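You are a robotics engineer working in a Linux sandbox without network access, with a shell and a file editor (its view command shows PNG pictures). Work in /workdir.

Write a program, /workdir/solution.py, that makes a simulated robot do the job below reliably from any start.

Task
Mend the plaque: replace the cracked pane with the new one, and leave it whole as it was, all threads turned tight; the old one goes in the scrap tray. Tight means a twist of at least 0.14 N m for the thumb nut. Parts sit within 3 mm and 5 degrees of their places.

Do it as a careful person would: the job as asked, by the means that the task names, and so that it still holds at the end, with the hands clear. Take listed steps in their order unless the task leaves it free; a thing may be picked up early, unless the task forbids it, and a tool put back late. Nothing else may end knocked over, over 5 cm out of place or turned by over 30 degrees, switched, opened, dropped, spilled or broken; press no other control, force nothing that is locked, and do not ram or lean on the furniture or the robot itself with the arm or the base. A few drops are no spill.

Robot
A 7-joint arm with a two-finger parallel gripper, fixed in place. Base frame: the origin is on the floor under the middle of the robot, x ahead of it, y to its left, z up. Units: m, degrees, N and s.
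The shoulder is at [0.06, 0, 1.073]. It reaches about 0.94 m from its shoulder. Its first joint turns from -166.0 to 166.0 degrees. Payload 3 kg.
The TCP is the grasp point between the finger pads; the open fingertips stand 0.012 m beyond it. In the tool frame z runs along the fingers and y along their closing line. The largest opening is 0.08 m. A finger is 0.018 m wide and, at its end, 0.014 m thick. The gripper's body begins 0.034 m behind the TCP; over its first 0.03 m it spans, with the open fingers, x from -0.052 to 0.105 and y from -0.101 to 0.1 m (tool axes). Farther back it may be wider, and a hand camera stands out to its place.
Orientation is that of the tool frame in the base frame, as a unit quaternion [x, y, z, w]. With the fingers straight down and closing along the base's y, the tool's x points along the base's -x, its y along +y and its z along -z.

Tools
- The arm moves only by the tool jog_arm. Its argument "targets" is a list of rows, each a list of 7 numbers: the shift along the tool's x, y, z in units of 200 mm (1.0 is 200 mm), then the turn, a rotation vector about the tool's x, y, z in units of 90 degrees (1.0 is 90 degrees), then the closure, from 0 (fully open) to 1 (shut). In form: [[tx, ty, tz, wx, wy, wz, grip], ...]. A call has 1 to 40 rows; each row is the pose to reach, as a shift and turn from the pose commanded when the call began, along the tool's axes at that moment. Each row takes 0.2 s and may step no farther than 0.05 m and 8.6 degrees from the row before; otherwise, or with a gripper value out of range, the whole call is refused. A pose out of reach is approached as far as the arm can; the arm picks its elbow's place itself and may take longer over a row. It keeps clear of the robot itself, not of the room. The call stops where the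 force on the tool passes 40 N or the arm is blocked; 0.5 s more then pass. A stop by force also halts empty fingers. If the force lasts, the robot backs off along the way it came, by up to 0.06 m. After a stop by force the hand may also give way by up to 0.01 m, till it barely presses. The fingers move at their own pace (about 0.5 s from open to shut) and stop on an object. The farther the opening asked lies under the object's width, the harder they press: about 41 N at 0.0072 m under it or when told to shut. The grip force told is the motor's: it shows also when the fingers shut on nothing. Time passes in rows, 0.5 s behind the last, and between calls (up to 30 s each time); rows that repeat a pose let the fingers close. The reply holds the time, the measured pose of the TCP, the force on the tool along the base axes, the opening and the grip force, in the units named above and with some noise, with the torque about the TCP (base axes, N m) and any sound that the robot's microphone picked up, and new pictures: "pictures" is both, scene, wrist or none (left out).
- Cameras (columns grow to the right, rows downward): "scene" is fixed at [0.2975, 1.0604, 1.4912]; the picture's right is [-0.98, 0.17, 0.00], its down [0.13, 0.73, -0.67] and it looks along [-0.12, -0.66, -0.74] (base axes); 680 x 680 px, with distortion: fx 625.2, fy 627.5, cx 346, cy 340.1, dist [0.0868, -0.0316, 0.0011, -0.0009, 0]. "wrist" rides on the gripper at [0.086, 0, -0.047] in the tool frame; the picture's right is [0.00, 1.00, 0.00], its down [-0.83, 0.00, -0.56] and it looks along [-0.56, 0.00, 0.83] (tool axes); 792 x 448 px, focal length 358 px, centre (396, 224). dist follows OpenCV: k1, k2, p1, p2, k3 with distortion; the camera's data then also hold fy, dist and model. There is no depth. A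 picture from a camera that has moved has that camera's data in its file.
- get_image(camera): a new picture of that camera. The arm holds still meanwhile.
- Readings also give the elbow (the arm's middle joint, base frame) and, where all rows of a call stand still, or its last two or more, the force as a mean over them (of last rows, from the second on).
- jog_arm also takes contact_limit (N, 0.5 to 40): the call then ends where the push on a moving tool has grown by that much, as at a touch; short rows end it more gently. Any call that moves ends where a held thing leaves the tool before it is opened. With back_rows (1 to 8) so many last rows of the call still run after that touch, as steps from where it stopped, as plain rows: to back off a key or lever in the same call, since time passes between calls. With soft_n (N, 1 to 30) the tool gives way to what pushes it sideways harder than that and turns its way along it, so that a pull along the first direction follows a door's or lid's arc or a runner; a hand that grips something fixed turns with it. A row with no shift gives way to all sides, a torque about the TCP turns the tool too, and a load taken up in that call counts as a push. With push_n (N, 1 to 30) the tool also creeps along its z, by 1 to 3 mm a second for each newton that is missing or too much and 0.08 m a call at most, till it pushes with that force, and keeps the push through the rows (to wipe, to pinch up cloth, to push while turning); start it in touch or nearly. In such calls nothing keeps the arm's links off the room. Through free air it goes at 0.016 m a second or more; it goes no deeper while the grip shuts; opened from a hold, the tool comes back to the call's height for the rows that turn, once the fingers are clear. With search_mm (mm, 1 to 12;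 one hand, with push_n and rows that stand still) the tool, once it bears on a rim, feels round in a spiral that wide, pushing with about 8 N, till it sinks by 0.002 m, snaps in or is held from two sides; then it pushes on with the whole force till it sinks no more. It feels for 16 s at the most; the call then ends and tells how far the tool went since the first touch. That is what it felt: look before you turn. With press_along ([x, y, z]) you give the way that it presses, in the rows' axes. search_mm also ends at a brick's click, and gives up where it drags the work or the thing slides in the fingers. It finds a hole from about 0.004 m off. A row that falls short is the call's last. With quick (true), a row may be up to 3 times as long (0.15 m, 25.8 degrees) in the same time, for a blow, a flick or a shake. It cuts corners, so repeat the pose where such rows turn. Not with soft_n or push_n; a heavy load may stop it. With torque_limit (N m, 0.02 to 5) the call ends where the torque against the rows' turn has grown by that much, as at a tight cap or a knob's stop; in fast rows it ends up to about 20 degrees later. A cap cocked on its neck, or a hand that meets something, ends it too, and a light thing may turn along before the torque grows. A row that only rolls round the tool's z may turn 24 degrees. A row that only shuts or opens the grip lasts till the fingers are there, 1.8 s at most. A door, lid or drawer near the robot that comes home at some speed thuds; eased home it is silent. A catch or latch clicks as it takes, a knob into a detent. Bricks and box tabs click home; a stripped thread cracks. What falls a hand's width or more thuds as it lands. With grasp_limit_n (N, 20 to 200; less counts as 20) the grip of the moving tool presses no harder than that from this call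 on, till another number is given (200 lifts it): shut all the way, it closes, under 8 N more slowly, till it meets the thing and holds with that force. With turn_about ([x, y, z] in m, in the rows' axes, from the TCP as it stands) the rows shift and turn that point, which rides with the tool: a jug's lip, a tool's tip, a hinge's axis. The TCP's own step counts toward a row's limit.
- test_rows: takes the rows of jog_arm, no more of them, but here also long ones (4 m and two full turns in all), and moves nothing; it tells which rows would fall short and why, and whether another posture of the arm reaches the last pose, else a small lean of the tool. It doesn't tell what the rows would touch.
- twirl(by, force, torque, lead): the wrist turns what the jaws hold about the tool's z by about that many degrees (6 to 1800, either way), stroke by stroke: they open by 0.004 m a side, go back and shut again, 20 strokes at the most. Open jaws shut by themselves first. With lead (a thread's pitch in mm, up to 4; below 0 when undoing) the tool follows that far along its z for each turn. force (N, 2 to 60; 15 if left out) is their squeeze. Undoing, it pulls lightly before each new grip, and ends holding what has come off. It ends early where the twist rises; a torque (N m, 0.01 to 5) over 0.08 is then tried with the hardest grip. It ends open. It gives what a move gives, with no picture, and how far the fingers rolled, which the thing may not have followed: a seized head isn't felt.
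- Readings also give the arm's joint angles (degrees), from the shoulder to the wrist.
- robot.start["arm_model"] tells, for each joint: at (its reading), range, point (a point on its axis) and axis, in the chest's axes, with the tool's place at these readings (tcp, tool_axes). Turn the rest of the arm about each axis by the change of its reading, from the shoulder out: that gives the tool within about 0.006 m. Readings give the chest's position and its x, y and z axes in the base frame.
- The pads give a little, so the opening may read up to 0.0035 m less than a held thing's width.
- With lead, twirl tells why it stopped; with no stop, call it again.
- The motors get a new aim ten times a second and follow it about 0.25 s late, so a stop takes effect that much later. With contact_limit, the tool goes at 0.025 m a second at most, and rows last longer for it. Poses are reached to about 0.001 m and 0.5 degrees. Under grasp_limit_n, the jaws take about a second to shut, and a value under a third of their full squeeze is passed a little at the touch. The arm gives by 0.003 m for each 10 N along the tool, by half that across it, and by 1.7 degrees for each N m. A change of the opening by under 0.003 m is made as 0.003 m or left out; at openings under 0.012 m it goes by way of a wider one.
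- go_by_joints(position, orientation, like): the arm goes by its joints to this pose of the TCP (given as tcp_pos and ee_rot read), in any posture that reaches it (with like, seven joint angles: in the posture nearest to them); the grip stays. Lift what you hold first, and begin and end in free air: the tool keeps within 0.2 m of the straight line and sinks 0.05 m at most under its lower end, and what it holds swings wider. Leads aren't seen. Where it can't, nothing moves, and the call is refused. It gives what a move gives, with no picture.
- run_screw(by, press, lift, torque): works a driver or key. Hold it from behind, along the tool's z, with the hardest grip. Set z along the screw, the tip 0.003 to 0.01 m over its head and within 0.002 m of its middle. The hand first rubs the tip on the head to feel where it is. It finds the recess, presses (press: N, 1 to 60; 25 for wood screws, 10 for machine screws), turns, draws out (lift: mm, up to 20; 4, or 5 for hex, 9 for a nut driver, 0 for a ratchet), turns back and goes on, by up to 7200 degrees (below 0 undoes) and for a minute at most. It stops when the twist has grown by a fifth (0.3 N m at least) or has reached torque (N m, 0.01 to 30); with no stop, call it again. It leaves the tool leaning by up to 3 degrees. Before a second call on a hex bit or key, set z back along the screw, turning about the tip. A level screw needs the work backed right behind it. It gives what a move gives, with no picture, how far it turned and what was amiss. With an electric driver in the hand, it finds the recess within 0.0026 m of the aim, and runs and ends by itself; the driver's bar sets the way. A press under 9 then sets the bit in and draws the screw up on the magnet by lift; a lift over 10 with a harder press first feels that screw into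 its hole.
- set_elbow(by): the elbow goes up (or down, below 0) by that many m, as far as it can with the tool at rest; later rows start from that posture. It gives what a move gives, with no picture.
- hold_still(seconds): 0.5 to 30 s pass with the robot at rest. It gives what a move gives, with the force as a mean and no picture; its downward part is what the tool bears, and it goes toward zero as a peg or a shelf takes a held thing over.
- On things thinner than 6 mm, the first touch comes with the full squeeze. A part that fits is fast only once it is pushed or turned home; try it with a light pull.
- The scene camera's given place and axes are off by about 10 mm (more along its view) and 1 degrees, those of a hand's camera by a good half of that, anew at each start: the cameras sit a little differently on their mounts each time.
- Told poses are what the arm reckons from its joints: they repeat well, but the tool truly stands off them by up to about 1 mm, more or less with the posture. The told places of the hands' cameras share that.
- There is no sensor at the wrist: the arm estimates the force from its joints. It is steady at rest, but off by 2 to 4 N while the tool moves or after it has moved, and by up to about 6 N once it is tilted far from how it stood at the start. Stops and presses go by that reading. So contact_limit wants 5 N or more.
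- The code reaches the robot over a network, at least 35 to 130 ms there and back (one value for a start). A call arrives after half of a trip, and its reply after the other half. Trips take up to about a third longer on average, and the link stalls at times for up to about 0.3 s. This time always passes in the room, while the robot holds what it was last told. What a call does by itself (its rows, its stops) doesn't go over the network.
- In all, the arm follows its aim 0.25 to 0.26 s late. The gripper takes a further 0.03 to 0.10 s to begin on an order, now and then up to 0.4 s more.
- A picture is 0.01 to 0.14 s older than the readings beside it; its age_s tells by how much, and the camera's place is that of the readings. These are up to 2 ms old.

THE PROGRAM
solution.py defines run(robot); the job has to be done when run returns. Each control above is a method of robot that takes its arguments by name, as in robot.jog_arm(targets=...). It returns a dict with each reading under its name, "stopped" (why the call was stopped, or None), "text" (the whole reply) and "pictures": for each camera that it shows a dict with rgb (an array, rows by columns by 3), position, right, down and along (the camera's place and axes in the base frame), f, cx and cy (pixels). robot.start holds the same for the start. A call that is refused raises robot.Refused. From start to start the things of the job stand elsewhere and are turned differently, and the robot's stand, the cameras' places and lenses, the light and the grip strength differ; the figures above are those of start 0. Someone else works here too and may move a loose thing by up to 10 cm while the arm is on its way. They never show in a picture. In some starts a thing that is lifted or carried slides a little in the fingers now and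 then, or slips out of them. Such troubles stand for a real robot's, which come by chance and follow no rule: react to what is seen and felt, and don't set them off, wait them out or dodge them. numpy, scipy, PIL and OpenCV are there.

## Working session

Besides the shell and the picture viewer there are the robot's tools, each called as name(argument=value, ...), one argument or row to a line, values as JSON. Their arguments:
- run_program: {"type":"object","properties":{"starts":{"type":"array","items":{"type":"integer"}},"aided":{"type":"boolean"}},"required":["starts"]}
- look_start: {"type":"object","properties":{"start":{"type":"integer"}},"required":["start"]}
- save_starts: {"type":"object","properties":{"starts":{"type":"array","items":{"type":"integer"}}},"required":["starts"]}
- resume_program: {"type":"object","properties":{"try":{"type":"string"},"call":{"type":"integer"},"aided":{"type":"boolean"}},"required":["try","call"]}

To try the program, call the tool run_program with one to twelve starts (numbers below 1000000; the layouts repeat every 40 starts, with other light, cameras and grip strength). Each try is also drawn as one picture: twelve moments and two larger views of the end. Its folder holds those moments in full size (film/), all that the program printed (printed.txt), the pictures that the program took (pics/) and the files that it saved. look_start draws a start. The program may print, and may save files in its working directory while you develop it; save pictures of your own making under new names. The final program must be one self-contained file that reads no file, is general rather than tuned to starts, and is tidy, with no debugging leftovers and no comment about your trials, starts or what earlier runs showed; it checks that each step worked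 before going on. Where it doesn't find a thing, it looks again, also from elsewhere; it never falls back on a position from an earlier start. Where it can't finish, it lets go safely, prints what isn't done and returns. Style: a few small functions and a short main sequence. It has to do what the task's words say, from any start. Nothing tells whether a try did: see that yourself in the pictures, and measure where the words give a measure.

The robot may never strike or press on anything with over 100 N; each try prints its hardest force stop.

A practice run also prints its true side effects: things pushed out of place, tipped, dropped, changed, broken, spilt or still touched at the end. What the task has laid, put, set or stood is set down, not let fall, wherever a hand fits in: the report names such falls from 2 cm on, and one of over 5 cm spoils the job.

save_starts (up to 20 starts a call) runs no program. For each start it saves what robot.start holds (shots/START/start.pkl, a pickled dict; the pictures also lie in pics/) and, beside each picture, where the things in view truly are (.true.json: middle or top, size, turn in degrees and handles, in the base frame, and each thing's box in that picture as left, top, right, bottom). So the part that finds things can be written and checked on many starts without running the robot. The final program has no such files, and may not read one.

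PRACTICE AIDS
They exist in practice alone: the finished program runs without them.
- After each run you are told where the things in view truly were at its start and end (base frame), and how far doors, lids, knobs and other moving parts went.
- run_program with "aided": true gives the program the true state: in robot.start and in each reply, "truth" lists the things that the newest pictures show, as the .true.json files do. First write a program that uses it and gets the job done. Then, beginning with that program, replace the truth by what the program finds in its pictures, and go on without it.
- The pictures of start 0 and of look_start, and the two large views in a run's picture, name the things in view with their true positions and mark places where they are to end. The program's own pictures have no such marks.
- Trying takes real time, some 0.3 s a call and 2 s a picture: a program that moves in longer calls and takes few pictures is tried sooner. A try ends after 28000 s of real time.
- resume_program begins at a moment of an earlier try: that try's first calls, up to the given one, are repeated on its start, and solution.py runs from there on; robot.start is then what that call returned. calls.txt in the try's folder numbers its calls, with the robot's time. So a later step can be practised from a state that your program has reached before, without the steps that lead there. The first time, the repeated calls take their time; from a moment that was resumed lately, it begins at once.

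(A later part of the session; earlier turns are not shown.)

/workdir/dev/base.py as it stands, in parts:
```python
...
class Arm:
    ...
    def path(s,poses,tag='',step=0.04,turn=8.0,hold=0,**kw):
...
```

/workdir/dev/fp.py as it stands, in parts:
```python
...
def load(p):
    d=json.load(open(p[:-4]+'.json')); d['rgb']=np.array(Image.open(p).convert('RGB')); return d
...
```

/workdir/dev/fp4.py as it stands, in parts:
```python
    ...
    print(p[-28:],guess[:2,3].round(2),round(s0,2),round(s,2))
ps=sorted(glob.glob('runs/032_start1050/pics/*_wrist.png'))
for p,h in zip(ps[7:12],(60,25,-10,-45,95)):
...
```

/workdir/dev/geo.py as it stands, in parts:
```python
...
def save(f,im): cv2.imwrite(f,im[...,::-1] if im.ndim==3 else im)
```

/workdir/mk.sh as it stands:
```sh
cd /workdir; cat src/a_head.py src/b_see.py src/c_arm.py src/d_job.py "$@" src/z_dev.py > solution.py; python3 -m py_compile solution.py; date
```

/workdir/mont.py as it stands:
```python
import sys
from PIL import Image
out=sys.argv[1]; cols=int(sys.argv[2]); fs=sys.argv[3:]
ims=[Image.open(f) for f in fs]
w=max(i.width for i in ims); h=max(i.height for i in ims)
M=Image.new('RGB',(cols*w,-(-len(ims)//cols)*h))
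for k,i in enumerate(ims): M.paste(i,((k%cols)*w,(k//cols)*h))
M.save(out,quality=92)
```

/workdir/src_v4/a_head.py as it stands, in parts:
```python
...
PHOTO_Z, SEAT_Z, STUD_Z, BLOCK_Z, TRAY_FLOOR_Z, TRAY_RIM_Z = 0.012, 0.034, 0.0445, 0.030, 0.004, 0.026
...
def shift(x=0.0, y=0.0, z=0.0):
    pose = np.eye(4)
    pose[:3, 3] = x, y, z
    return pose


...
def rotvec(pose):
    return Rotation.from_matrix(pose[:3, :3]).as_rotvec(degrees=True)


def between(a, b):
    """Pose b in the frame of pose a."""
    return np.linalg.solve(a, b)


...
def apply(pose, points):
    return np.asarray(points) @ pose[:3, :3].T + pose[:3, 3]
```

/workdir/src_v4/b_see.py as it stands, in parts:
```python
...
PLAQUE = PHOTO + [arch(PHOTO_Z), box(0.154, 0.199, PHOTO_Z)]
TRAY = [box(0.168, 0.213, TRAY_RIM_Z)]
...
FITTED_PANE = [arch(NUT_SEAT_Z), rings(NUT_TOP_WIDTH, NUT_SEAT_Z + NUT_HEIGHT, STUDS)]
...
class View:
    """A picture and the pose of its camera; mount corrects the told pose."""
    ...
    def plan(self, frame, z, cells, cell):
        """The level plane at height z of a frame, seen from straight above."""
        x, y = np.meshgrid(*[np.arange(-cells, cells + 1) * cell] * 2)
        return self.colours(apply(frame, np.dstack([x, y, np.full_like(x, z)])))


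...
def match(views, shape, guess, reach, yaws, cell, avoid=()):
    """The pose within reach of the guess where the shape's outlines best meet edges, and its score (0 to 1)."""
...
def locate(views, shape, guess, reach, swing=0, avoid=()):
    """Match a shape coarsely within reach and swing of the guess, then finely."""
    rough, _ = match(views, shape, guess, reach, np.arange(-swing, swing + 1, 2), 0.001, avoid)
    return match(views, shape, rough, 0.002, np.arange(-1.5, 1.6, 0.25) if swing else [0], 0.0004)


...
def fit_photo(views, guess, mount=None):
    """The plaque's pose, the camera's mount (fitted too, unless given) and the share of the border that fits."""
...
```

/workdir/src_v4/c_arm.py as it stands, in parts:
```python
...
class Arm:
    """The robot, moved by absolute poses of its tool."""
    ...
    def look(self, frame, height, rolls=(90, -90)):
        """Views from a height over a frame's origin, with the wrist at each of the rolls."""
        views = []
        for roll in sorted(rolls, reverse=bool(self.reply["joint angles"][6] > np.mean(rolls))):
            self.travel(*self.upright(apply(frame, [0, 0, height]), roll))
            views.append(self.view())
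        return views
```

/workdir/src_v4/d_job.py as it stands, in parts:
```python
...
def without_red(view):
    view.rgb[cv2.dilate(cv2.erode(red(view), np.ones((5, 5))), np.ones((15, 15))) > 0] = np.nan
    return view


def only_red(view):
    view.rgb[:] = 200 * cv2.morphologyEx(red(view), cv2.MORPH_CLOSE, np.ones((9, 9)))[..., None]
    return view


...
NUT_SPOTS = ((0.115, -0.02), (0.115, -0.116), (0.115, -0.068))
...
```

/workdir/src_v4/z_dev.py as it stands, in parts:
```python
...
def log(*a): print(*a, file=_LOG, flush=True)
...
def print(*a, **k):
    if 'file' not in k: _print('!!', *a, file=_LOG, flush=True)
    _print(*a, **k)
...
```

run_program(
  starts=[2013,2014,2015,2016,2017,2018,2019,2020,2021,2022,2023,2024],
  aided=false,
)

```text
start 2013: the program ran to its end; ended at 910 s after 275 calls; force stops 0; side effects: none; picture: runs/035_start2013/film.png
truly, at the start (base frame, m): new pane middle [0.262, 0.672, 0.752], turned -45.0 degrees; thumb nut middle [0.32, 0.515, 0.765], turned -45.0 degrees; thumb nut middle [0.387, 0.447, 0.765], turned -45.0 degrees; thumb nut middle [0.452, 0.579, 0.765], turned -45.0 degrees; cracked pane middle [0.403, 0.53, 0.756], turned -45.0 degrees; scrap top [0.573, 0.361, 0.724], turned -45.0 degrees; arched plaque middle [0.403, 0.53, 0.742], turned -45.0 degrees; scrap tray middle [0.573, 0.361, 0.733], turned -45.0 degrees
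truly, at the end (base frame, m): new pane middle [0.404, 0.531, 0.756], turned -45.0 degrees; thumb nut middle [0.32, 0.515, 0.765], turned -42.0 degrees; thumb nut middle [0.388, 0.447, 0.765], turned -17.0 degrees; thumb nut middle [0.452, 0.58, 0.765], turned -15.0 degrees; cracked pane middle [0.59, 0.375, 0.726], turned -45.0 degrees; scrap top [0.576, 0.364, 0.724], turned -45.0 degrees; arched plaque middle [0.403, 0.531, 0.742], turned -45.0 degrees; scrap tray middle [0.576, 0.364, 0.733], turned -45.0 degrees; large picture frame middle [0.711, 0.64, 0.727], turned 138.0 degrees; grey frame glass middle [0.711, 0.64, 0.727], turned 138.0 degrees; spotted backing board middle [0.711, 0.64, 0.724], turned 138.0 degrees; silver pickup picture middle [0.489, 0.876, 0.72], its own corners [[0.328, 0.869, 0.72], [0.454, 0.719, 0.72], [0.649, 0.883, 0.72], [0.524, 1.033, 0.72]], 100% lying open; purple brochure page middle [0.511, 0.882, 0.72], its own corners [[0.472, 0.71, 0.72], [0.686, 0.906, 0.72], [0.551, 1.053, 0.72], [0.337, 0.858, 0.721]], 100% lying open; black pickup picture middle [0.523, 0.886, 0.721], its own corners [[0.492, 0.707, 0.72], [0.702, 0.917, 0.72], [0.553, 1.065, 0.72], [0.343, 0.855, 0.721]], 100% lying open
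The plaque is mended.

start 2014: the program ran to its end; ended at 524 s after 191 calls; force stops 0; side effects: none; picture: runs/035_start2014/film.png
truly, at the start (base frame, m): new pane middle [0.297, 0.778, 0.752], turned -45.0 degrees; thumb nut middle [0.355, 0.621, 0.765], turned -45.0 degrees; thumb nut middle [0.423, 0.553, 0.765], turned -45.0 degrees; thumb nut middle [0.487, 0.685, 0.765], turned -45.0 degrees; cracked pane middle [0.438, 0.636, 0.756], turned -45.0 degrees; scrap top [0.608, 0.467, 0.724], turned -45.0 degrees; scrap tray middle [0.608, 0.467, 0.733], turned -45.0 degrees
truly, at the end (base frame, m): new pane middle [0.297, 0.778, 0.752], turned -45.0 degrees; thumb nut middle [0.471, 0.507, 0.727], turned -104.0 degrees; thumb nut middle [0.437, 0.474, 0.727], turned -101.0 degrees; thumb nut middle [0.506, 0.541, 0.727], turned -102.0 degrees; cracked pane middle [0.534, 0.543, 0.745], turned -15.0 degrees; scrap top [0.609, 0.466, 0.724], turned -45.0 degrees; scrap tray middle [0.609, 0.466, 0.733], turned -45.0 degrees; arched plaque middle [0.438, 0.637, 0.742], turned -45.0 degrees; brass hanger middle [0.776, 0.232, 0.735], turned -45.0 degrees; large picture frame middle [0.746, 0.746, 0.727], turned 138.0 degrees; grey frame glass middle [0.746, 0.746, 0.727], turned 138.0 degrees; spotted backing board middle [0.746, 0.746, 0.724], turned 138.0 degrees
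scrap_old_pane: stopped in row 5: the held thing left the tool; the commanded pose is now the measured one
scrap_old_pane: the cracked pane is not in the tray
scrap_old_pane: the cracked pane is not in the tray
scrap_old_pane: the cracked pane is not in the tray
scrap_old_pane: the cracked pane is not in the tray
Not done: scrap the cracked pane, fit the new pane, do up nut 3, do up nut 2, do up nut 1

start 2015: the program ran to its end; ended at 921 s after 274 calls; force stops 0; side effects: none; picture: runs/035_start2015/film.png
truly, at the start (base frame, m): new pane middle [0.226, 0.778, 0.752], turned -45.0 degrees; thumb nut middle [0.284, 0.621, 0.765], turned -45.0 degrees; thumb nut middle [0.352, 0.553, 0.765], turned -45.0 degrees; thumb nut middle [0.416, 0.685, 0.765], turned -45.0 degrees; cracked pane middle [0.367, 0.636, 0.756], turned -45.0 degrees; scrap top [0.537, 0.467, 0.724], turned -45.0 degrees; scrap tray middle [0.537, 0.467, 0.733], turned -45.0 degrees; arched plaque middle [0.367, 0.637, 0.742], turned -45.0 degrees
truly, at the end (base frame, m): new pane middle [0.367, 0.637, 0.756], turned -45.0 degrees; thumb nut middle [0.284, 0.622, 0.765], turned -35.0 degrees; thumb nut middle [0.351, 0.553, 0.765], turned -9.0 degrees; thumb nut middle [0.417, 0.685, 0.765], turned -16.0 degrees; cracked pane middle [0.553, 0.483, 0.726], turned -45.0 degrees; scrap top [0.541, 0.471, 0.724], turned -45.0 degrees; arched plaque middle [0.368, 0.637, 0.742], turned -46.0 degrees; scrap tray middle [0.541, 0.471, 0.733], turned -45.0 degrees; large picture frame middle [0.675, 0.746, 0.727], turned 138.0 degrees; grey frame glass middle [0.675, 0.746, 0.727], turned 138.0 degrees; spotted backing board middle [0.675, 0.746, 0.724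], turned 138.0 degrees; silver pickup picture middle [0.453, 0.982, 0.72], its own corners [[0.293, 0.975, 0.72], [0.418, 0.826, 0.72], [0.613, 0.99, 0.72], [0.488, 1.139, 0.72]], 100% lying open; purple brochure page middle [0.475, 0.988, 0.72], its own corners [[0.436, 0.816, 0.72], [0.65, 1.012, 0.72], [0.515, 1.16, 0.72], [0.301, 0.964, 0.721]], 100% lying open; black pickup picture middle [0.487, 0.992, 0.721], its own corners [[0.456, 0.813, 0.72], [0.666, 1.023, 0.72], [0.517, 1.172, 0.72], [0.308, 0.961, 0.721]], 100% lying open
The plaque is mended.

start 2016: the program ran to its end; ended at 911 s after 275 calls; force stops 0; side effects: none; picture: runs/035_start2016/film.png
truly, at the start (base frame, m): new pane middle [0.332, 0.742, 0.752], turned -45.0 degrees; thumb nut middle [0.39, 0.585, 0.765], turned -45.0 degrees; thumb nut middle [0.458, 0.518, 0.765], turned -45.0 degrees; thumb nut middle [0.523, 0.65, 0.765], turned -45.0 degrees; cracked pane middle [0.474, 0.601, 0.756], turned -45.0 degrees; scrap top [0.643, 0.431, 0.724], turned -45.0 degrees
truly, at the end (base frame, m): new pane middle [0.475, 0.601, 0.756], turned -45.0 degrees; thumb nut middle [0.391, 0.585, 0.765], turned -42.0 degrees; thumb nut middle [0.459, 0.517, 0.765], turned -20.0 degrees; thumb nut middle [0.523, 0.65, 0.765], turned -23.0 degrees; cracked pane middle [0.659, 0.448, 0.726], turned -45.0 degrees; scrap top [0.647, 0.435, 0.724], turned -45.0 degrees; arched plaque middle [0.474, 0.601, 0.742], turned -45.0 degrees; scrap tray middle [0.647, 0.435, 0.733], turned -45.0 degrees; large picture frame middle [0.781, 0.711, 0.727], turned 138.0 degrees; grey frame glass middle [0.781, 0.711, 0.727], turned 138.0 degrees; spotted backing board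 middle [0.781, 0.711, 0.724], turned 138.0 degrees; silver pickup picture middle [0.559, 0.947, 0.72], its own corners [[0.399, 0.94, 0.72], [0.524, 0.79, 0.72], [0.72, 0.954, 0.72], [0.594, 1.103, 0.72]], 100% lying open; purple brochure page middle [0.582, 0.952, 0.72], its own corners [[0.543, 0.781, 0.72], [0.756, 0.977, 0.72], [0.621, 1.124, 0.72], [0.407, 0.928, 0.721]], 100% lying open; black pickup picture middle [0.593, 0.957, 0.721], its own corners [[0.562, 0.777, 0.72], [0.773, 0.987, 0.72], [0.624, 1.136, 0.72], [0.414, 0.926, 0.721]], 100% lying open
The plaque is mended.

start 2017: the program ran to its end; ended at 886 s after 274 calls; force stops 0; side effects: none; picture: runs/035_start2017/film.png
truly, at the start (base frame, m): new pane middle [0.367, 0.707, 0.752], turned -45.0 degrees; thumb nut middle [0.425, 0.55, 0.765], turned -45.0 degrees; thumb nut middle [0.493, 0.482, 0.765], turned -45.0 degrees; thumb nut middle [0.558, 0.615, 0.765], turned -45.0 degrees; cracked pane middle [0.509, 0.566, 0.756], turned -45.0 degrees; scrap top [0.679, 0.396, 0.724], turned -45.0 degrees; scrap tray middle [0.679, 0.396, 0.733], turned -45.0 degrees; arched plaque middle [0.509, 0.566, 0.742], turned -45.0 degrees
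truly, at the end (base frame, m): new pane middle [0.51, 0.566, 0.756], turned -45.0 degrees; thumb nut middle [0.426, 0.55, 0.765], turned 19.0 degrees; thumb nut middle [0.494, 0.483, 0.765], turned -5.0 degrees; thumb nut middle [0.558, 0.615, 0.765], turned -23.0 degrees; cracked pane middle [0.695, 0.412, 0.726], turned -45.0 degrees; scrap top [0.683, 0.401, 0.724], turned -45.0 degrees; arched plaque middle [0.509, 0.566, 0.742], turned -45.0 degrees; scrap tray middle [0.683, 0.401, 0.733], turned -45.0 degrees; large picture frame middle [0.816, 0.676, 0.727], turned 138.0 degrees; grey frame glass middle [0.816, 0.676, 0.727], turned 138.0 degrees; spotted backing board middle [0.816, 0.676, 0.724], turned 138.0 degrees; silver pickup picture middle [0.594, 0.912, 0.72], its own corners [[0.434, 0.904, 0.72], [0.559, 0.755, 0.72], [0.755, 0.919, 0.72], [0.629, 1.068, 0.72]], 100% lying open; purple brochure page middle [0.617, 0.917, 0.72], its own corners [[0.578, 0.746, 0.72], [0.791, 0.942, 0.72], [0.656, 1.089, 0.72], [0.442, 0.893, 0.721]], 100% lying open; black pickup picture middle [0.628, 0.922, 0.721], its own corners [[0.598, 0.742, 0.72], [0.807, 0.952, 0.72], [0.659, 1.101, 0.72], [0.449, 0.891, 0.721]], 100% lying open
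The plaque is mended.

start 2018: the program ran to its end; ended at 1026 s after 333 calls; force stops 0; side effects: rg cracked was dropped, not set down; picture: runs/035_start2018/film.png
truly, at the start (base frame, m): new pane middle [0.191, 0.742, 0.752], turned -45.0 degrees; thumb nut middle [0.249, 0.585, 0.765], turned -45.0 degrees; thumb nut middle [0.317, 0.518, 0.765], turned -45.0 degrees; thumb nut middle [0.381, 0.65, 0.765], turned -45.0 degrees; cracked pane middle [0.332, 0.601, 0.756], turned -45.0 degrees; scrap top [0.502, 0.431, 0.724], turned -45.0 degrees; arched plaque middle [0.332, 0.601, 0.742], turned -45.0 degrees; scrap tray middle [0.502, 0.431, 0.733], turned -45.0 degrees
truly, at the end (base frame, m): new pane middle [0.332, 0.601, 0.756], turned -45.0 degrees; thumb nut middle [0.249, 0.586, 0.765], turned -33.0 degrees; thumb nut middle [0.317, 0.518, 0.765], turned -11.0 degrees; thumb nut middle [0.381, 0.65, 0.765], turned 159.0 degrees; cracked pane middle [0.485, 0.416, 0.726], turned -45.0 degrees; scrap top [0.473, 0.404, 0.724], turned -44.0 degrees; arched plaque middle [0.332, 0.601, 0.742], turned -45.0 degrees; scrap tray middle [0.473, 0.404, 0.733], turned -44.0 degrees; large picture frame middle [0.64, 0.711, 0.727], turned 138.0 degrees; grey frame glass middle [0.64, 0.711, 0.727], turned 138.0 degrees; spotted backing board middle [0.64, 0.711, 0.724], turned 138.0 degrees; silver pickup picture middle [0.418, 0.947, 0.72], its own corners [[0.258, 0.94, 0.72], [0.383, 0.79, 0.72], [0.578, 0.954, 0.72], [0.453, 1.103, 0.72]], 100% lying open; purple brochure page middle [0.441, 0.952, 0.72], its own corners [[0.401, 0.781, 0.72], [0.615, 0.977, 0.72], [0.48, 1.124, 0.72], [0.266, 0.928, 0.721]],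 100% lying open; black pickup picture middle [0.452, 0.957, 0.721], its own corners [[0.421, 0.777, 0.72], [0.631, 0.987, 0.72], [0.483, 1.136, 0.72], [0.273, 0.926, 0.721]], 100% lying open
remove_nut: stopped in row 15: the held thing left the tool; the commanded pose is now the measured one
The plaque is mended.

start 2019: the program ran to its end; ended at 933 s after 274 calls; force stops 0; side effects: none; picture: runs/035_start2019/film.png
truly, at the start (base frame, m): new pane middle [0.262, 0.742, 0.752], turned -45.0 degrees; thumb nut middle [0.32, 0.585, 0.765], turned -45.0 degrees; thumb nut middle [0.387, 0.518, 0.765], turned -45.0 degrees; thumb nut middle [0.452, 0.65, 0.765], turned -45.0 degrees; cracked pane middle [0.403, 0.601, 0.756], turned -45.0 degrees; scrap top [0.573, 0.431, 0.724], turned -45.0 degrees
truly, at the end (base frame, m): new pane middle [0.404, 0.601, 0.756], turned -45.0 degrees; thumb nut middle [0.32, 0.585, 0.765], turned -36.0 degrees; thumb nut middle [0.388, 0.517, 0.765], turned -15.0 degrees; thumb nut middle [0.452, 0.65, 0.765], turned -14.0 degrees; cracked pane middle [0.59, 0.446, 0.726], turned -44.0 degrees; scrap top [0.577, 0.435, 0.724], turned -45.0 degrees; arched plaque middle [0.404, 0.601, 0.742], turned -45.0 degrees; scrap tray middle [0.577, 0.435, 0.733], turned -45.0 degrees; large picture frame middle [0.711, 0.711, 0.727], turned 138.0 degrees; grey frame glass middle [0.711, 0.711, 0.727], turned 138.0 degrees; spotted backing board middle [0.711, 0.711, 0.724], turned 138.0 degrees; silver pickup picture middle [0.489, 0.947, 0.72], its own corners [[0.328, 0.94, 0.72], [0.454, 0.79, 0.72], [0.649, 0.954, 0.72], [0.524, 1.103, 0.72]], 100% lying open; purple brochure page middle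 [0.511, 0.952, 0.72], its own corners [[0.472, 0.781, 0.72], [0.686, 0.977, 0.72], [0.551, 1.124, 0.72], [0.337, 0.928, 0.721]], 100% lying open; black pickup picture middle [0.523, 0.957, 0.721], its own corners [[0.492, 0.777, 0.72], [0.702, 0.987, 0.72], [0.553, 1.136, 0.72], [0.343, 0.926, 0.721]], 100% lying open
The plaque is mended.

start 2020: the program ran to its end; ended at 912 s after 274 calls; force stops 0; side effects: none; picture: runs/035_start2020/film.png
truly, at the start (base frame, m): new pane middle [0.191, 0.672, 0.752], turned -45.0 degrees; thumb nut middle [0.249, 0.515, 0.765], turned -45.0 degrees; thumb nut middle [0.317, 0.447, 0.765], turned -45.0 degrees; thumb nut middle [0.381, 0.579, 0.765], turned -45.0 degrees; cracked pane middle [0.332, 0.53, 0.756], turned -45.0 degrees; scrap top [0.502, 0.361, 0.724], turned -45.0 degrees; arched plaque middle [0.332, 0.53, 0.742], turned -45.0 degrees
truly, at the end (base frame, m): new pane middle [0.333, 0.531, 0.756], turned -45.0 degrees; thumb nut middle [0.249, 0.515, 0.765], turned -36.0 degrees; thumb nut middle [0.317, 0.447, 0.765], turned -11.0 degrees; thumb nut middle [0.381, 0.58, 0.765], turned -14.0 degrees; cracked pane middle [0.519, 0.376, 0.726], turned -45.0 degrees; scrap top [0.506, 0.365, 0.724], turned -45.0 degrees; arched plaque middle [0.332, 0.531, 0.742], turned -45.0 degrees; scrap tray middle [0.506, 0.365, 0.733], turned -45.0 degrees; large picture frame middle [0.64, 0.64, 0.727], turned 138.0 degrees; grey frame glass middle [0.64, 0.64, 0.727], turned 138.0 degrees; spotted backing board middle [0.64, 0.64, 0.724], turned 138.0 degrees; silver pickup picture middle [0.418, 0.876, 0.72], its own corners [[0.257, 0.869, 0.72], [0.383, 0.72, 0.72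], [0.578, 0.884, 0.72], [0.452, 1.033, 0.72]], 100% lying open; purple brochure page middle [0.44, 0.882, 0.72], its own corners [[0.401, 0.71, 0.72], [0.615, 0.906, 0.72], [0.479, 1.054, 0.72], [0.266, 0.858, 0.721]], 100% lying open; black pickup picture middle [0.451, 0.886, 0.721], its own corners [[0.421, 0.707, 0.72], [0.631, 0.917, 0.72], [0.482, 1.065, 0.72], [0.272, 0.855, 0.721]], 100% lying open
The plaque is mended.

start 2021: the program ran to its end; ended at 994 s after 314 calls; force stops 0; side effects: none; picture: runs/035_start2021/film.png
truly, at the start (base frame, m): new pane middle [0.155, 0.778, 0.752], turned -45.0 degrees; thumb nut middle [0.213, 0.621, 0.765], turned -45.0 degrees; thumb nut middle [0.281, 0.553, 0.765], turned -45.0 degrees; thumb nut middle [0.346, 0.685, 0.765], turned -45.0 degrees; cracked pane middle [0.297, 0.636, 0.756], turned -45.0 degrees; scrap top [0.467, 0.467, 0.724], turned -45.0 degrees; scrap tray middle [0.467, 0.467, 0.733], turned -45.0 degrees; arched plaque middle [0.297, 0.637, 0.742], turned -45.0 degrees
truly, at the end (base frame, m): new pane middle [0.297, 0.636, 0.756], turned -45.0 degrees; thumb nut middle [0.214, 0.621, 0.765], turned -40.0 degrees; thumb nut middle [0.282, 0.553, 0.765], turned 26.0 degrees; thumb nut middle [0.346, 0.686, 0.765], turned -19.0 degrees; cracked pane middle [0.482, 0.483, 0.726], turned -45.0 degrees; scrap top [0.471, 0.471, 0.724], turned -45.0 degrees; arched plaque middle [0.297, 0.637, 0.742], turned -45.0 degrees; scrap tray middle [0.471, 0.471, 0.733], turned -45.0 degrees; large picture frame middle [0.604, 0.746, 0.727], turned 138.0 degrees; grey frame glass middle [0.604, 0.746, 0.727], turned 138.0 degrees; spotted backing board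 middle [0.604, 0.746, 0.724], turned 138.0 degrees; silver pickup picture middle [0.382, 0.982, 0.72], its own corners [[0.222, 0.975, 0.72], [0.347, 0.826, 0.72], [0.542, 0.99, 0.72], [0.417, 1.139, 0.72]], 100% lying open; purple brochure page middle [0.405, 0.988, 0.72], its own corners [[0.366, 0.816, 0.72], [0.579, 1.012, 0.72], [0.444, 1.16, 0.72], [0.23, 0.964, 0.721]], 100% lying open; black pickup picture middle [0.416, 0.992, 0.721], its own corners [[0.385, 0.813, 0.72], [0.595, 1.023, 0.72], [0.447, 1.171, 0.72], [0.237, 0.961, 0.721]], 100% lying open
fit_nut: a nut is no longer where it was seen
The plaque is mended.

start 2022: the program ran to its end; ended at 914 s after 274 calls; force stops 0; side effects: none; picture: runs/035_start2022/film.png
truly, at the start (base frame, m): new pane middle [0.332, 0.672, 0.752], turned -45.0 degrees; thumb nut middle [0.39, 0.515, 0.765], turned -45.0 degrees; thumb nut middle [0.458, 0.447, 0.765], turned -45.0 degrees; thumb nut middle [0.523, 0.579, 0.765], turned -45.0 degrees; cracked pane middle [0.474, 0.53, 0.756], turned -45.0 degrees; scrap top [0.643, 0.361, 0.724], turned -45.0 degrees; arched plaque middle [0.474, 0.53, 0.742], turned -45.0 degrees; scrap tray middle [0.643, 0.361, 0.733], turned -45.0 degrees
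truly, at the end (base frame, m): new pane middle [0.474, 0.53, 0.756], turned -45.0 degrees; thumb nut middle [0.391, 0.515, 0.765], turned -45.0 degrees; thumb nut middle [0.458, 0.447, 0.765], turned -6.0 degrees; thumb nut middle [0.523, 0.579, 0.765], turned -20.0 degrees; cracked pane middle [0.659, 0.376, 0.726], turned -45.0 degrees; scrap top [0.647, 0.364, 0.724], turned -45.0 degrees; arched plaque middle [0.474, 0.53, 0.742], turned -45.0 degrees; scrap tray middle [0.647, 0.364, 0.733], turned -45.0 degrees; large picture frame middle [0.781, 0.64, 0.727], turned 138.0 degrees; grey frame glass middle [0.781, 0.64, 0.727], turned 138.0 degrees; spotted backing board middle [0.781, 0.64, 0.724], turned 138.0 degrees; silver pickup picture middle [0.559, 0.876, 0.72], its own corners [[0.399, 0.869, 0.72], [0.524, 0.719, 0.72], [0.72, 0.883, 0.72], [0.594, 1.033, 0.72]], 100% lying open; purple brochure page middle [0.582, 0.882, 0.72], its own corners [[0.543, 0.71, 0.72], [0.756, 0.906, 0.72], [0.621, 1.053, 0.72], [0.407, 0.858, 0.721]], 100% lying open; black pickup picture middle [0.593, 0.886, 0.721], its own corners [[0.562, 0.707, 0.72], [0.773, 0.917, 0.72], [0.624, 1.065, 0.72], [0.414, 0.855, 0.721]], 100% lying open
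The plaque is mended.

start 2023: the program ran to its end; ended at 542 s after 190 calls; force stops 0; side effects: none; picture: runs/035_start2023/film.png
truly, at the start (base frame, m): new pane middle [0.262, 0.672, 0.752], turned -45.0 degrees; thumb nut middle [0.32, 0.515, 0.765], turned -45.0 degrees; thumb nut middle [0.387, 0.447, 0.765], turned -45.0 degrees; thumb nut middle [0.452, 0.579, 0.765], turned -45.0 degrees; cracked pane middle [0.403, 0.53, 0.756], turned -45.0 degrees; scrap top [0.573, 0.361, 0.724], turned -45.0 degrees; scrap tray middle [0.573, 0.361, 0.733], turned -45.0 degrees; arched plaque middle [0.403, 0.53, 0.742], turned -45.0 degrees
truly, at the end (base frame, m): new pane middle [0.262, 0.672, 0.752], turned -45.0 degrees; thumb nut middle [0.436, 0.401, 0.727], turned -103.0 degrees; thumb nut middle [0.402, 0.366, 0.727], turned -95.0 degrees; thumb nut middle [0.471, 0.435, 0.727], turned -99.0 degrees; cracked pane middle [0.413, 0.625, 0.745], turned -54.0 degrees; scrap top [0.573, 0.361, 0.724], turned -45.0 degrees; scrap tray middle [0.573, 0.361, 0.733], turned -45.0 degrees; arched plaque middle [0.403, 0.531, 0.742], turned -45.0 degrees; wall bumper middle [0.757, 0.176, 0.735], turned -45.0 degrees; brass hanger middle [0.74, 0.125, 0.735], turned -45.0 degrees; wall bumper middle [0.791, 0.142, 0.735], turned -45.0 degrees; large picture frame middle [0.711, 0.64, 0.727], turned 138.0 degrees; grey frame glass middle [0.711, 0.64, 0.727], turned 138.0 degrees; spotted backing board middle [0.711, 0.64, 0.724], turned 138.0 degrees
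scrap_old_pane: stopped in row 8: the held thing left the tool; the commanded pose is now the measured one
scrap_old_pane: the cracked pane is not in the tray
scrap_old_pane: the cracked pane is not in the tray
scrap_old_pane: the cracked pane is not in the tray
scrap_old_pane: the cracked pane is not in the tray
Not done: scrap the cracked pane, fit the new pane, do up nut 3, do up nut 2, do up nut 1

start 2024: the program ran to its end; ended at 918 s after 274 calls; force stops 0; side effects: none; picture: runs/035_start2024/film.png
truly, at the start (base frame, m): new pane middle [0.297, 0.778, 0.752], turned -45.0 degrees; thumb nut middle [0.355, 0.621, 0.765], turned -45.0 degrees; thumb nut middle [0.423, 0.553, 0.765], turned -45.0 degrees; thumb nut middle [0.487, 0.685, 0.765], turned -45.0 degrees; cracked pane middle [0.438, 0.636, 0.756], turned -45.0 degrees; scrap top [0.608, 0.467, 0.724], turned -45.0 degrees; brass hanger middle [0.776, 0.231, 0.735], turned -45.0 degrees; scrap tray middle [0.608, 0.467, 0.733], turned -45.0 degrees; wall bumper middle [0.793, 0.282, 0.735], turned -45.0 degrees
truly, at the end (base frame, m): new pane middle [0.437, 0.636, 0.756], turned -45.0 degrees; thumb nut middle [0.354, 0.62, 0.765], turned -40.0 degrees; thumb nut middle [0.422, 0.553, 0.765], turned -16.0 degrees; thumb nut middle [0.487, 0.685, 0.765], turned -5.0 degrees; cracked pane middle [0.624, 0.483, 0.726], turned -45.0 degrees; scrap top [0.612, 0.471, 0.724], turned -45.0 degrees; arched plaque middle [0.438, 0.636, 0.742], turned -45.0 degrees; scrap tray middle [0.612, 0.471, 0.733], turned -45.0 degrees; large picture frame middle [0.746, 0.746, 0.727], turned 138.0 degrees; grey frame glass middle [0.746, 0.746, 0.727], turned 138.0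 degrees; spotted backing board middle [0.746, 0.746, 0.724], turned 138.0 degrees; silver pickup picture middle [0.524, 0.982, 0.72], its own corners [[0.364, 0.975, 0.72], [0.489, 0.826, 0.72], [0.684, 0.989, 0.72], [0.559, 1.139, 0.72]], 100% lying open; purple brochure page middle [0.547, 0.988, 0.72], its own corners [[0.507, 0.816, 0.72], [0.721, 1.012, 0.72], [0.586, 1.16, 0.72], [0.372, 0.964, 0.721]], 100% lying open; black pickup picture middle [0.558, 0.992, 0.721], its own corners [[0.527, 0.813, 0.72], [0.737, 1.023, 0.72], [0.589, 1.171, 0.72], [0.379, 0.961, 0.721]], 100% lying open
The plaque is mended.
```

```bash
cd /workdir && awk 'NR>=160 && NR<=215' runs/035_start2018/calls.txt | awk '{printf "%s:%s:%s ", $1,$2,substr($4,1,3)}'; echo; awk 'NR>=105 && NR<=150' runs/035_start2019/calls.txt | awk '{printf "%s:%s:%s ", $1,$2,substr($4,1,3)}'; echo; ls runs/035_start2018/pics | grep png | tr '\n' ' ' | sed 's/_wrist.png//g'; ls runs/035_start2018/film
```

```text
160:483.0:go_ 161:483.1:get 162:484.0:go_ 163:484.1:get 164:489.1:go_ 165:489.3:get 166:494.3:go_ 167:494.4:get 168:500.2:go_ 169:500.3:get 170:501.7:go_ 171:501.9:get 172:506.9:go_ 173:507.0:get 174:510.9:go_ 175:512.1:jog 176:513.3:jog 177:517.1:jog 178:518.4:jog 179:519.3:jog 180:521.9:jog 181:523.3:jog 182:526.2:go_ 183:526.3:get 184:531.4:go_ 185:531.5:get 186:535.0:go_ 187:536.1:jog 188:537.7:jog 189:539.3:jog 190:540.3:jog 191:541.5:jog 192:544.4:jog 193:545.6:jog 194:548.2:jog 195:550.3:jog 196:553.3:jog 197:555.4:jog 198:557.0:jog 199:559.0:jog 200:562.2:go_ 201:562.3:get 202:567.3:go_ 203:567.4:get 204:568.3:go_ 205:568.4:get 206:573.5:go_ 207:573.6:get 208:577.0:go_ 209:577.1:get 210:582.1:go_ 211:582.2:get 212:585.3:go_ 213:585.4:get 214:588.4:go_ 215:588.5:get 
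105:395.1:jog 106:397.7:jog 107:399.7:jog 108:399.8:get 109:401.6:jog 110:403.0:jog 111:404.4:jog 112:409.0:jog 113:410.8:jog 114:413.2:jog 115:415.2:go_ 116:415.3:get 117:420.3:go_ 118:420.4:get 119:422.1:go_ 120:422.2:get 121:427.2:go_ 122:427.3:get 123:432.0:go_ 124:432.1:get 125:437.8:go_ 126:437.9:get 127:438.8:go_ 128:438.8:get 129:443.8:go_ 130:443.9:get 131:448.2:go_ 132:448.3:get 133:453.3:go_ 134:453.4:get 135:454.8:go_ 136:454.9:get 137:459.9:go_ 138:460.0:get 139:463.8:go_ 140:464.9:jog 141:466.1:jog 142:470.0:jog 143:471.4:jog 144:472.2:jog 145:474.8:jog 146:476.2:jog 147:479.0:go_ 148:479.1:get 149:484.1:go_ 150:484.2:get 
000_scene.png 000 001_scene.png 004 006 009 011 013 016 019 022 024 027 029 032 060 063 065 067 070 072 074 077 082 092 095 097 099 122 124 127 129 151 153 155 158 170 172 174 182 185 187 189 191 193 195 197 200 202 204 206 208 210 221 223 240 242 245 247 249 251 253 255 257 259 264 282 284 286 288 290 292 294 296 301 319 321 323 325 327 329 331 333 335 337 342 352 354 356 358 363 380 382 00_0s.png
01_21s.png
02_59s.png
03_100s.png
04_156s.png
05_196s.png
06_302s.png
07_388s.png
08_539s.png
09_697s.png
10_919s.png
11_1026s.png
```

```bash
cd /workdir && awk 'NR>=130 && NR<=160' runs/035_start2018/calls.txt | awk '{printf "%s:%s:%s ", $1,$2,substr($4,1,3)}'; P=runs/035_start2018/pics; python mont.py pics/m2018.jpg 2 $P/158_wrist.png $P/170_wrist.png $P/172_wrist.png $P/174_wrist.png $P/182_wrist.png $P/185_wrist.png
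```

```text
130:426.3:jog 131:428.5:jog 132:429.3:jog 133:431.9:jog 134:434.0:jog 135:434.1:get 136:435.7:jog 137:435.8:get 138:437.4:jog 139:437.6:get 140:439.6:jog 141:441.2:jog 142:442.7:jog 143:447.5:jog 144:449.3:jog 145:451.5:jog 146:454.0:go_ 147:454.1:get 148:459.2:go_ 149:459.3:get 150:461.2:go_ 151:461.4:get 152:466.4:go_ 153:466.6:get 154:468.3:go_ 155:468.4:get 156:473.4:go_ 157:473.5:get 158:477.8:go_ 159:477.9:get 160:483.0:go_ 
```

View /workdir/pics/m2018.jpg

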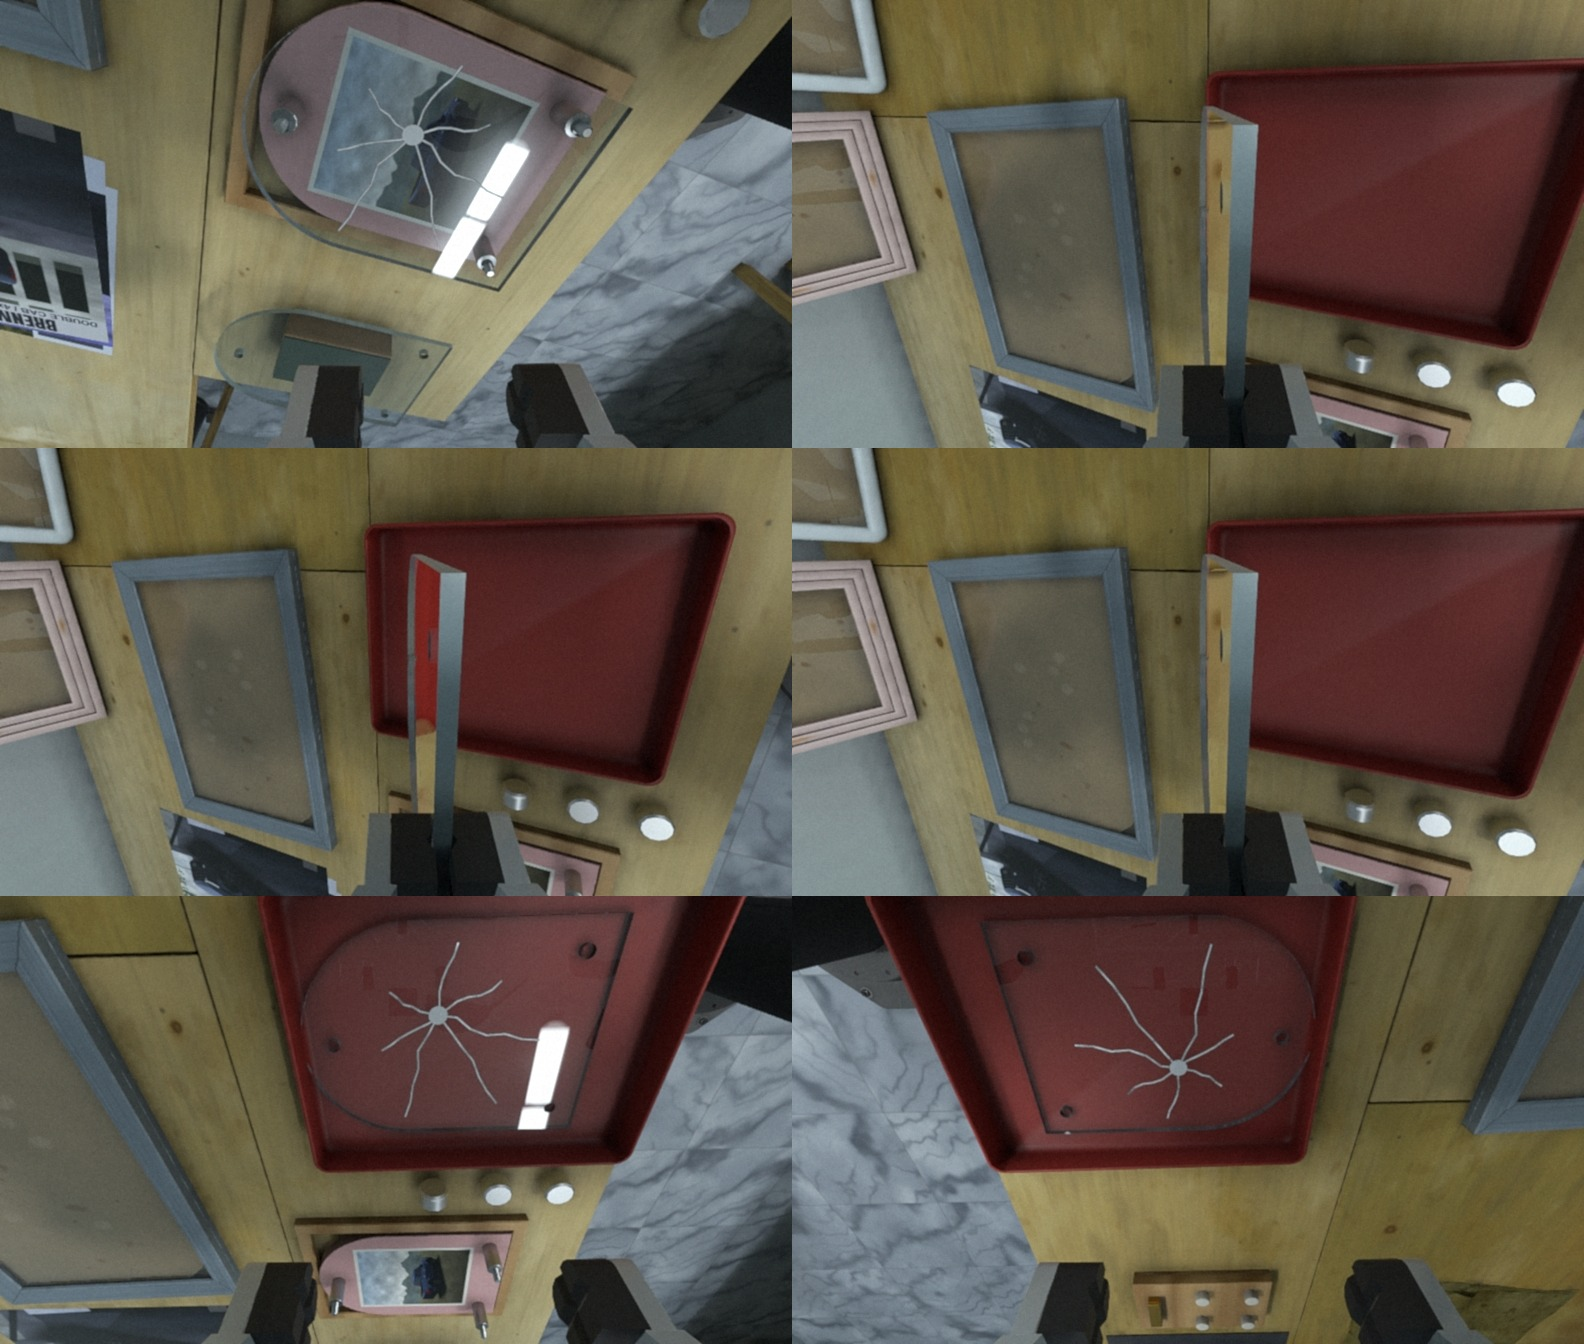

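```bash
cd /workdir && cat > dev/tr.py <<'EOF'
import sys
sys.path.insert(0,'/workdir/dev')
from fp import *
def calib(run):
    import os
    f=run+'/calib.pkl'
    if os.path.exists(f): return pickle.load(open(f,'rb'))
    ps=sorted(glob.glob(run+'/pics/*_wrist.png'))[1:7]; ds=[load(p) for p in ps]
    place=shift(*np.mean([d['position'] for d in ds[1:]],0)[:2],.72)
    guess,_=match([without_red(View(ds[0],rows=345))],PLAQUE,place,0.3,range(0,360,4),0.002)
    views=[View(d,rows=345) for d in ds[1:6]]
    plaque,mount,share=fit_photo(views,guess)
    p2,s2=match(views,FITTED_PANE,plaque,0.008,(0,180),0.001)
    r=fit_photo(views,p2,mount)[:2]; pickle.dump(r,open(f,'wb')); return r
if __name__=='__main__':
    run='runs/035_start2018'; P,M=calib(run); T=P@shift(.24); ims=[]
    for n in (170,172,174):
        view=only_red(View(load(f'{run}/pics/{n}_wrist.png'),M,345))
        view.rgb[:, int(view.middle[0]) - 45:int(view.middle[0]) + 45] = np.nan
        seen,score=locate([view],TRAY,T,.13,30); s2=locate([view],TRAY,T,.004,2)
        print(n,(between(T,seen)[:2,3]*1e3).round(1),rotvec(between(T,seen))[2].round(1),round(score,2),'near',(between(T,s2[0])[:2,3]*1e3).round(1),round(s2[1],2))
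        ims.append(np.nan_to_num(view.plan(T,TRAY_RIM_Z,200,.001),nan=90).astype(np.uint8)[::-1])
    Image.fromarray(np.hstack(ims)).save('pics/m2018b.png')
EOF
python dev/tr.py
```

```text
170 [  0.2 -37.6] -0.0 0.53 near [1.6 0.6] 0.49
172 [0.2 0.6] -0.0 0.54 near [0.2 0.6] 0.54
174 [  1.6 -37.8] -0.0 0.53 near [1.  0.6] 0.49
```

View /workdir/pics/m2018b.png

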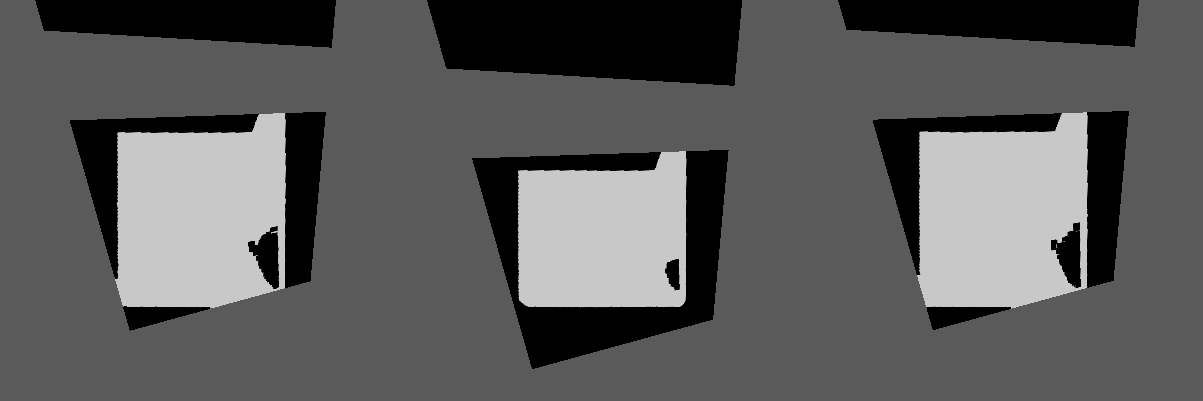

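```bash
cd /workdir && grep -n hold_still runs/035_start2014/calls.txt | head -1; grep -n hold_still runs/035_start2023/calls.txt | head -1; cat > dev/ctx.py <<'EOF'
import sys
sys.path.insert(0,'/workdir/dev')
from tr import *
out='_CTX = [\n'
for run in sys.argv[1:]:
    P,M=calib('runs/'+run); f=load(sorted(glob.glob('runs/'+run+'/pics/*_wrist.png'))[1])['f']
    out+=f'({f!r}, {P.tolist()}, {M.tolist()}),\n'; print(run,f)
out+=''']
def context(robot):
    arm = Arm(robot); f = robot.r.get_image(camera='wrist')['pictures']['wrist']['f']
    _, P, M = min(_CTX, key=lambda c: abs(c[0] - f) + 1e-3 * np.linalg.norm(np.array(c[1])[:3, 3] - arm.pose[:3, 3]))
    P = np.array(P); arm.mount = np.array(M); robot.F = P
    return arm, SimpleNamespace(plaque=P, tray=P @ shift(.24), block=P @ shift(-.2, .023), nuts=[P @ shift(*s) for s in NUT_SPOTS])
'''
open('dev/ctx_now.py','w').write(out)
EOF
python dev/ctx.py 032_start1046 035_start2014 035_start2023 035_start2019 035_start2018 032_start1045 035_start2020
cat > dev/e11.py <<'EOF'
def run(robot):
    arm, bench = context(robot)
    new = robot.start['t'] > 480
    arm.look(bench.plaque @ shift(-.06 if new else .06, .03), 0.2, (90, 0, -90, -180))
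    t = [t for t in robot.get_image(camera='wrist')['truth'] if t['name'] == ('new pane' if new else 'cracked pane')][0]
    log(t)
    c = apply(np.linalg.inv(bench.plaque), t['centre'])
    arm.look(bench.plaque @ shift(*c[:2]), 0.2, (90, 0, -90, -180))
EOF
./mk.sh dev/ctx_now.py dev/e11.py
```

```text
108:108 376.8 s hold_still
107:107 386.9 s hold_still
032_start1046 357.5
035_start2014 357.5
035_start2023 357.5
035_start2019 357.5
035_start2018 357.5
032_start1045 357.5
035_start2020 357.5
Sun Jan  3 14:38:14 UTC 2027
```

```bash
cd /workdir && sed -i "s#f=load(sorted(glob.glob('runs/'+run+'/pics/\*_wrist.png'))\[1\])\['f'\]#f=sum(load('runs/'+run+'/pics/000_scene.png')['position'])#; s#f = robot.r.get_image(camera='wrist')\['pictures'\]\['wrist'\]\['f'\]#f = sum(robot.r.get_image(camera='scene')['pictures']['scene']['position'])#; s# + 1e-3 \* np.linalg.norm(np.array(c\[1\])\[:3, 3\] - arm.pose\[:3, 3\])##" dev/ctx.py && python dev/ctx.py 032_start1046 035_start2014 035_start2023 035_start2019 035_start2018 032_start1045 035_start2020 && ./mk.sh dev/ctx_now.py dev/e11.py
```

```text
032_start1046 1.9258000000000002
035_start2014 2.8566
035_start2023 2.1166
035_start2019 3.0812
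035_start2018 2.9341
032_start1045 2.4591000000000003
035_start2020 3.0304
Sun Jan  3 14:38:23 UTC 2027
```

resume_program(
  try="032_start1046",
  call=163,
  aided=true,
)

```text
start 1046: the program ran to its end; ended at 530 s after 18 calls; force stops 0; side effects: none; picture: runs/036_start1046/film.png
truly, at the start (base frame, m): new pane middle [0.226, 0.778, 0.752], turned -45.0 degrees; thumb nut middle [0.284, 0.621, 0.765], turned -45.0 degrees; thumb nut middle [0.352, 0.553, 0.765], turned -45.0 degrees; thumb nut middle [0.416, 0.685, 0.765], turned -45.0 degrees; cracked pane middle [0.368, 0.636, 0.756], turned -45.0 degrees; scrap top [0.538, 0.469, 0.724], turned -45.0 degrees; scrap tray middle [0.538, 0.469, 0.733], turned -45.0 degrees; arched plaque middle [0.368, 0.636, 0.742], turned -45.0 degrees
truly, at the end (base frame, m): new pane middle [0.368, 0.637, 0.756], turned -45.0 degrees; thumb nut middle [0.401, 0.507, 0.727], turned -110.0 degrees; thumb nut middle [0.367, 0.473, 0.727], turned -103.0 degrees; thumb nut middle [0.435, 0.541, 0.727], turned -103.0 degrees; cracked pane middle [0.555, 0.484, 0.726], turned -46.0 degrees; scrap top [0.542, 0.474, 0.724], turned -45.0 degrees; arched plaque middle [0.368, 0.637, 0.742], turned -45.0 degrees; scrap tray middle [0.542, 0.474, 0.733], turned -45.0 degrees; large picture frame middle [0.675, 0.746, 0.727], turned 138.0 degrees; grey frame glass middle [0.675, 0.746, 0.727], turned 138.0 degrees; spotted backing board middle [0.675, 0.746, 0.724], turned 138.0 degrees; silver pickup picture middle [0.453, 0.982, 0.72], its own corners [[0.293, 0.975, 0.72], [0.418, 0.826, 0.72], [0.614, 0.989, 0.72], [0.488, 1.139, 0.72]], 100% lying open; purple brochure page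 middle [0.476, 0.988, 0.72], its own corners [[0.437, 0.816, 0.72], [0.65, 1.012, 0.72], [0.515, 1.16, 0.72], [0.301, 0.964, 0.721]], 100% lying open; black pickup picture middle [0.487, 0.992, 0.721], its own corners [[0.456, 0.813, 0.72], [0.666, 1.023, 0.72], [0.518, 1.171, 0.72], [0.308, 0.961, 0.721]], 100% lying open
```

resume_program(
  try="035_start2014",
  call=111,
  aided=true,
)

```text
start 2014: the program ran to its end; ended at 403 s after 18 calls; force stops 0; side effects: none; picture: runs/037_start2014/film.png
truly, at the start (base frame, m): new pane middle [0.297, 0.778, 0.752], turned -45.0 degrees; thumb nut middle [0.355, 0.621, 0.765], turned -45.0 degrees; thumb nut middle [0.423, 0.553, 0.765], turned -45.0 degrees; thumb nut middle [0.487, 0.685, 0.765], turned -45.0 degrees; cracked pane middle [0.438, 0.636, 0.756], turned -45.0 degrees; scrap top [0.608, 0.467, 0.724], turned -45.0 degrees; scrap tray middle [0.608, 0.467, 0.733], turned -45.0 degrees
truly, at the end (base frame, m): new pane middle [0.297, 0.778, 0.752], turned -45.0 degrees; thumb nut middle [0.471, 0.507, 0.727], turned -104.0 degrees; thumb nut middle [0.437, 0.474, 0.727], turned -101.0 degrees; thumb nut middle [0.506, 0.541, 0.727], turned -102.0 degrees; cracked pane middle [0.534, 0.543, 0.745], turned -15.0 degrees; scrap top [0.609, 0.466, 0.724], turned -45.0 degrees; scrap tray middle [0.609, 0.466, 0.733], turned -45.0 degrees; arched plaque middle [0.438, 0.637, 0.742], turned -45.0 degrees; large picture frame middle [0.746, 0.746, 0.727], turned 138.0 degrees; grey frame glass middle [0.746, 0.746, 0.727], turned 138.0 degrees; spotted backing board middle [0.746, 0.746, 0.724], turned 138.0 degrees; brass hanger middle [0.776, 0.232, 0.735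], turned -45.0 degrees
```

resume_program(
  try="035_start2023",
  call=110,
  aided=true,
)

```text
start 2023: the program ran to its end; ended at 415 s after 18 calls; force stops 0; side effects: none; picture: runs/038_start2023/film.png
truly, at the start (base frame, m): new pane middle [0.262, 0.672, 0.752], turned -45.0 degrees; thumb nut middle [0.32, 0.515, 0.765], turned -45.0 degrees; thumb nut middle [0.387, 0.447, 0.765], turned -45.0 degrees; thumb nut middle [0.452, 0.579, 0.765], turned -45.0 degrees; cracked pane middle [0.403, 0.53, 0.756], turned -45.0 degrees; scrap top [0.573, 0.361, 0.724], turned -45.0 degrees; scrap tray middle [0.573, 0.361, 0.733], turned -45.0 degrees; arched plaque middle [0.403, 0.53, 0.742], turned -45.0 degrees
truly, at the end (base frame, m): new pane middle [0.262, 0.672, 0.752], turned -45.0 degrees; thumb nut middle [0.436, 0.401, 0.727], turned -103.0 degrees; thumb nut middle [0.402, 0.366, 0.727], turned -95.0 degrees; thumb nut middle [0.471, 0.435, 0.727], turned -99.0 degrees; cracked pane middle [0.413, 0.625, 0.745], turned -54.0 degrees; scrap top [0.573, 0.361, 0.724], turned -45.0 degrees; arched plaque middle [0.403, 0.531, 0.742], turned -45.0 degrees; silver pickup picture middle [0.489, 0.876, 0.72], its own corners [[0.328, 0.869, 0.72], [0.454, 0.719, 0.72], [0.649, 0.883, 0.72], [0.524, 1.033, 0.72]], 100% lying open; purple brochure page middle [0.511, 0.882, 0.72], its own corners [[0.472, 0.71, 0.72], [0.686, 0.906, 0.72], [0.551, 1.053, 0.72], [0.337, 0.858, 0.721]], 100% lying open; black pickup picture middle [0.523, 0.886, 0.721], its own corners [[0.492, 0.707, 0.72], [0.702, 0.917, 0.72], [0.553, 1.065, 0.72], [0.343, 0.855, 0.721]], 100% lying open; large picture frame middle [0.711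, 0.64, 0.727], turned 138.0 degrees; grey frame glass middle [0.711, 0.64, 0.727], turned 138.0 degrees; spotted backing board middle [0.711, 0.64, 0.724], turned 138.0 degrees; scrap tray middle [0.573, 0.361, 0.733], turned -45.0 degrees
```

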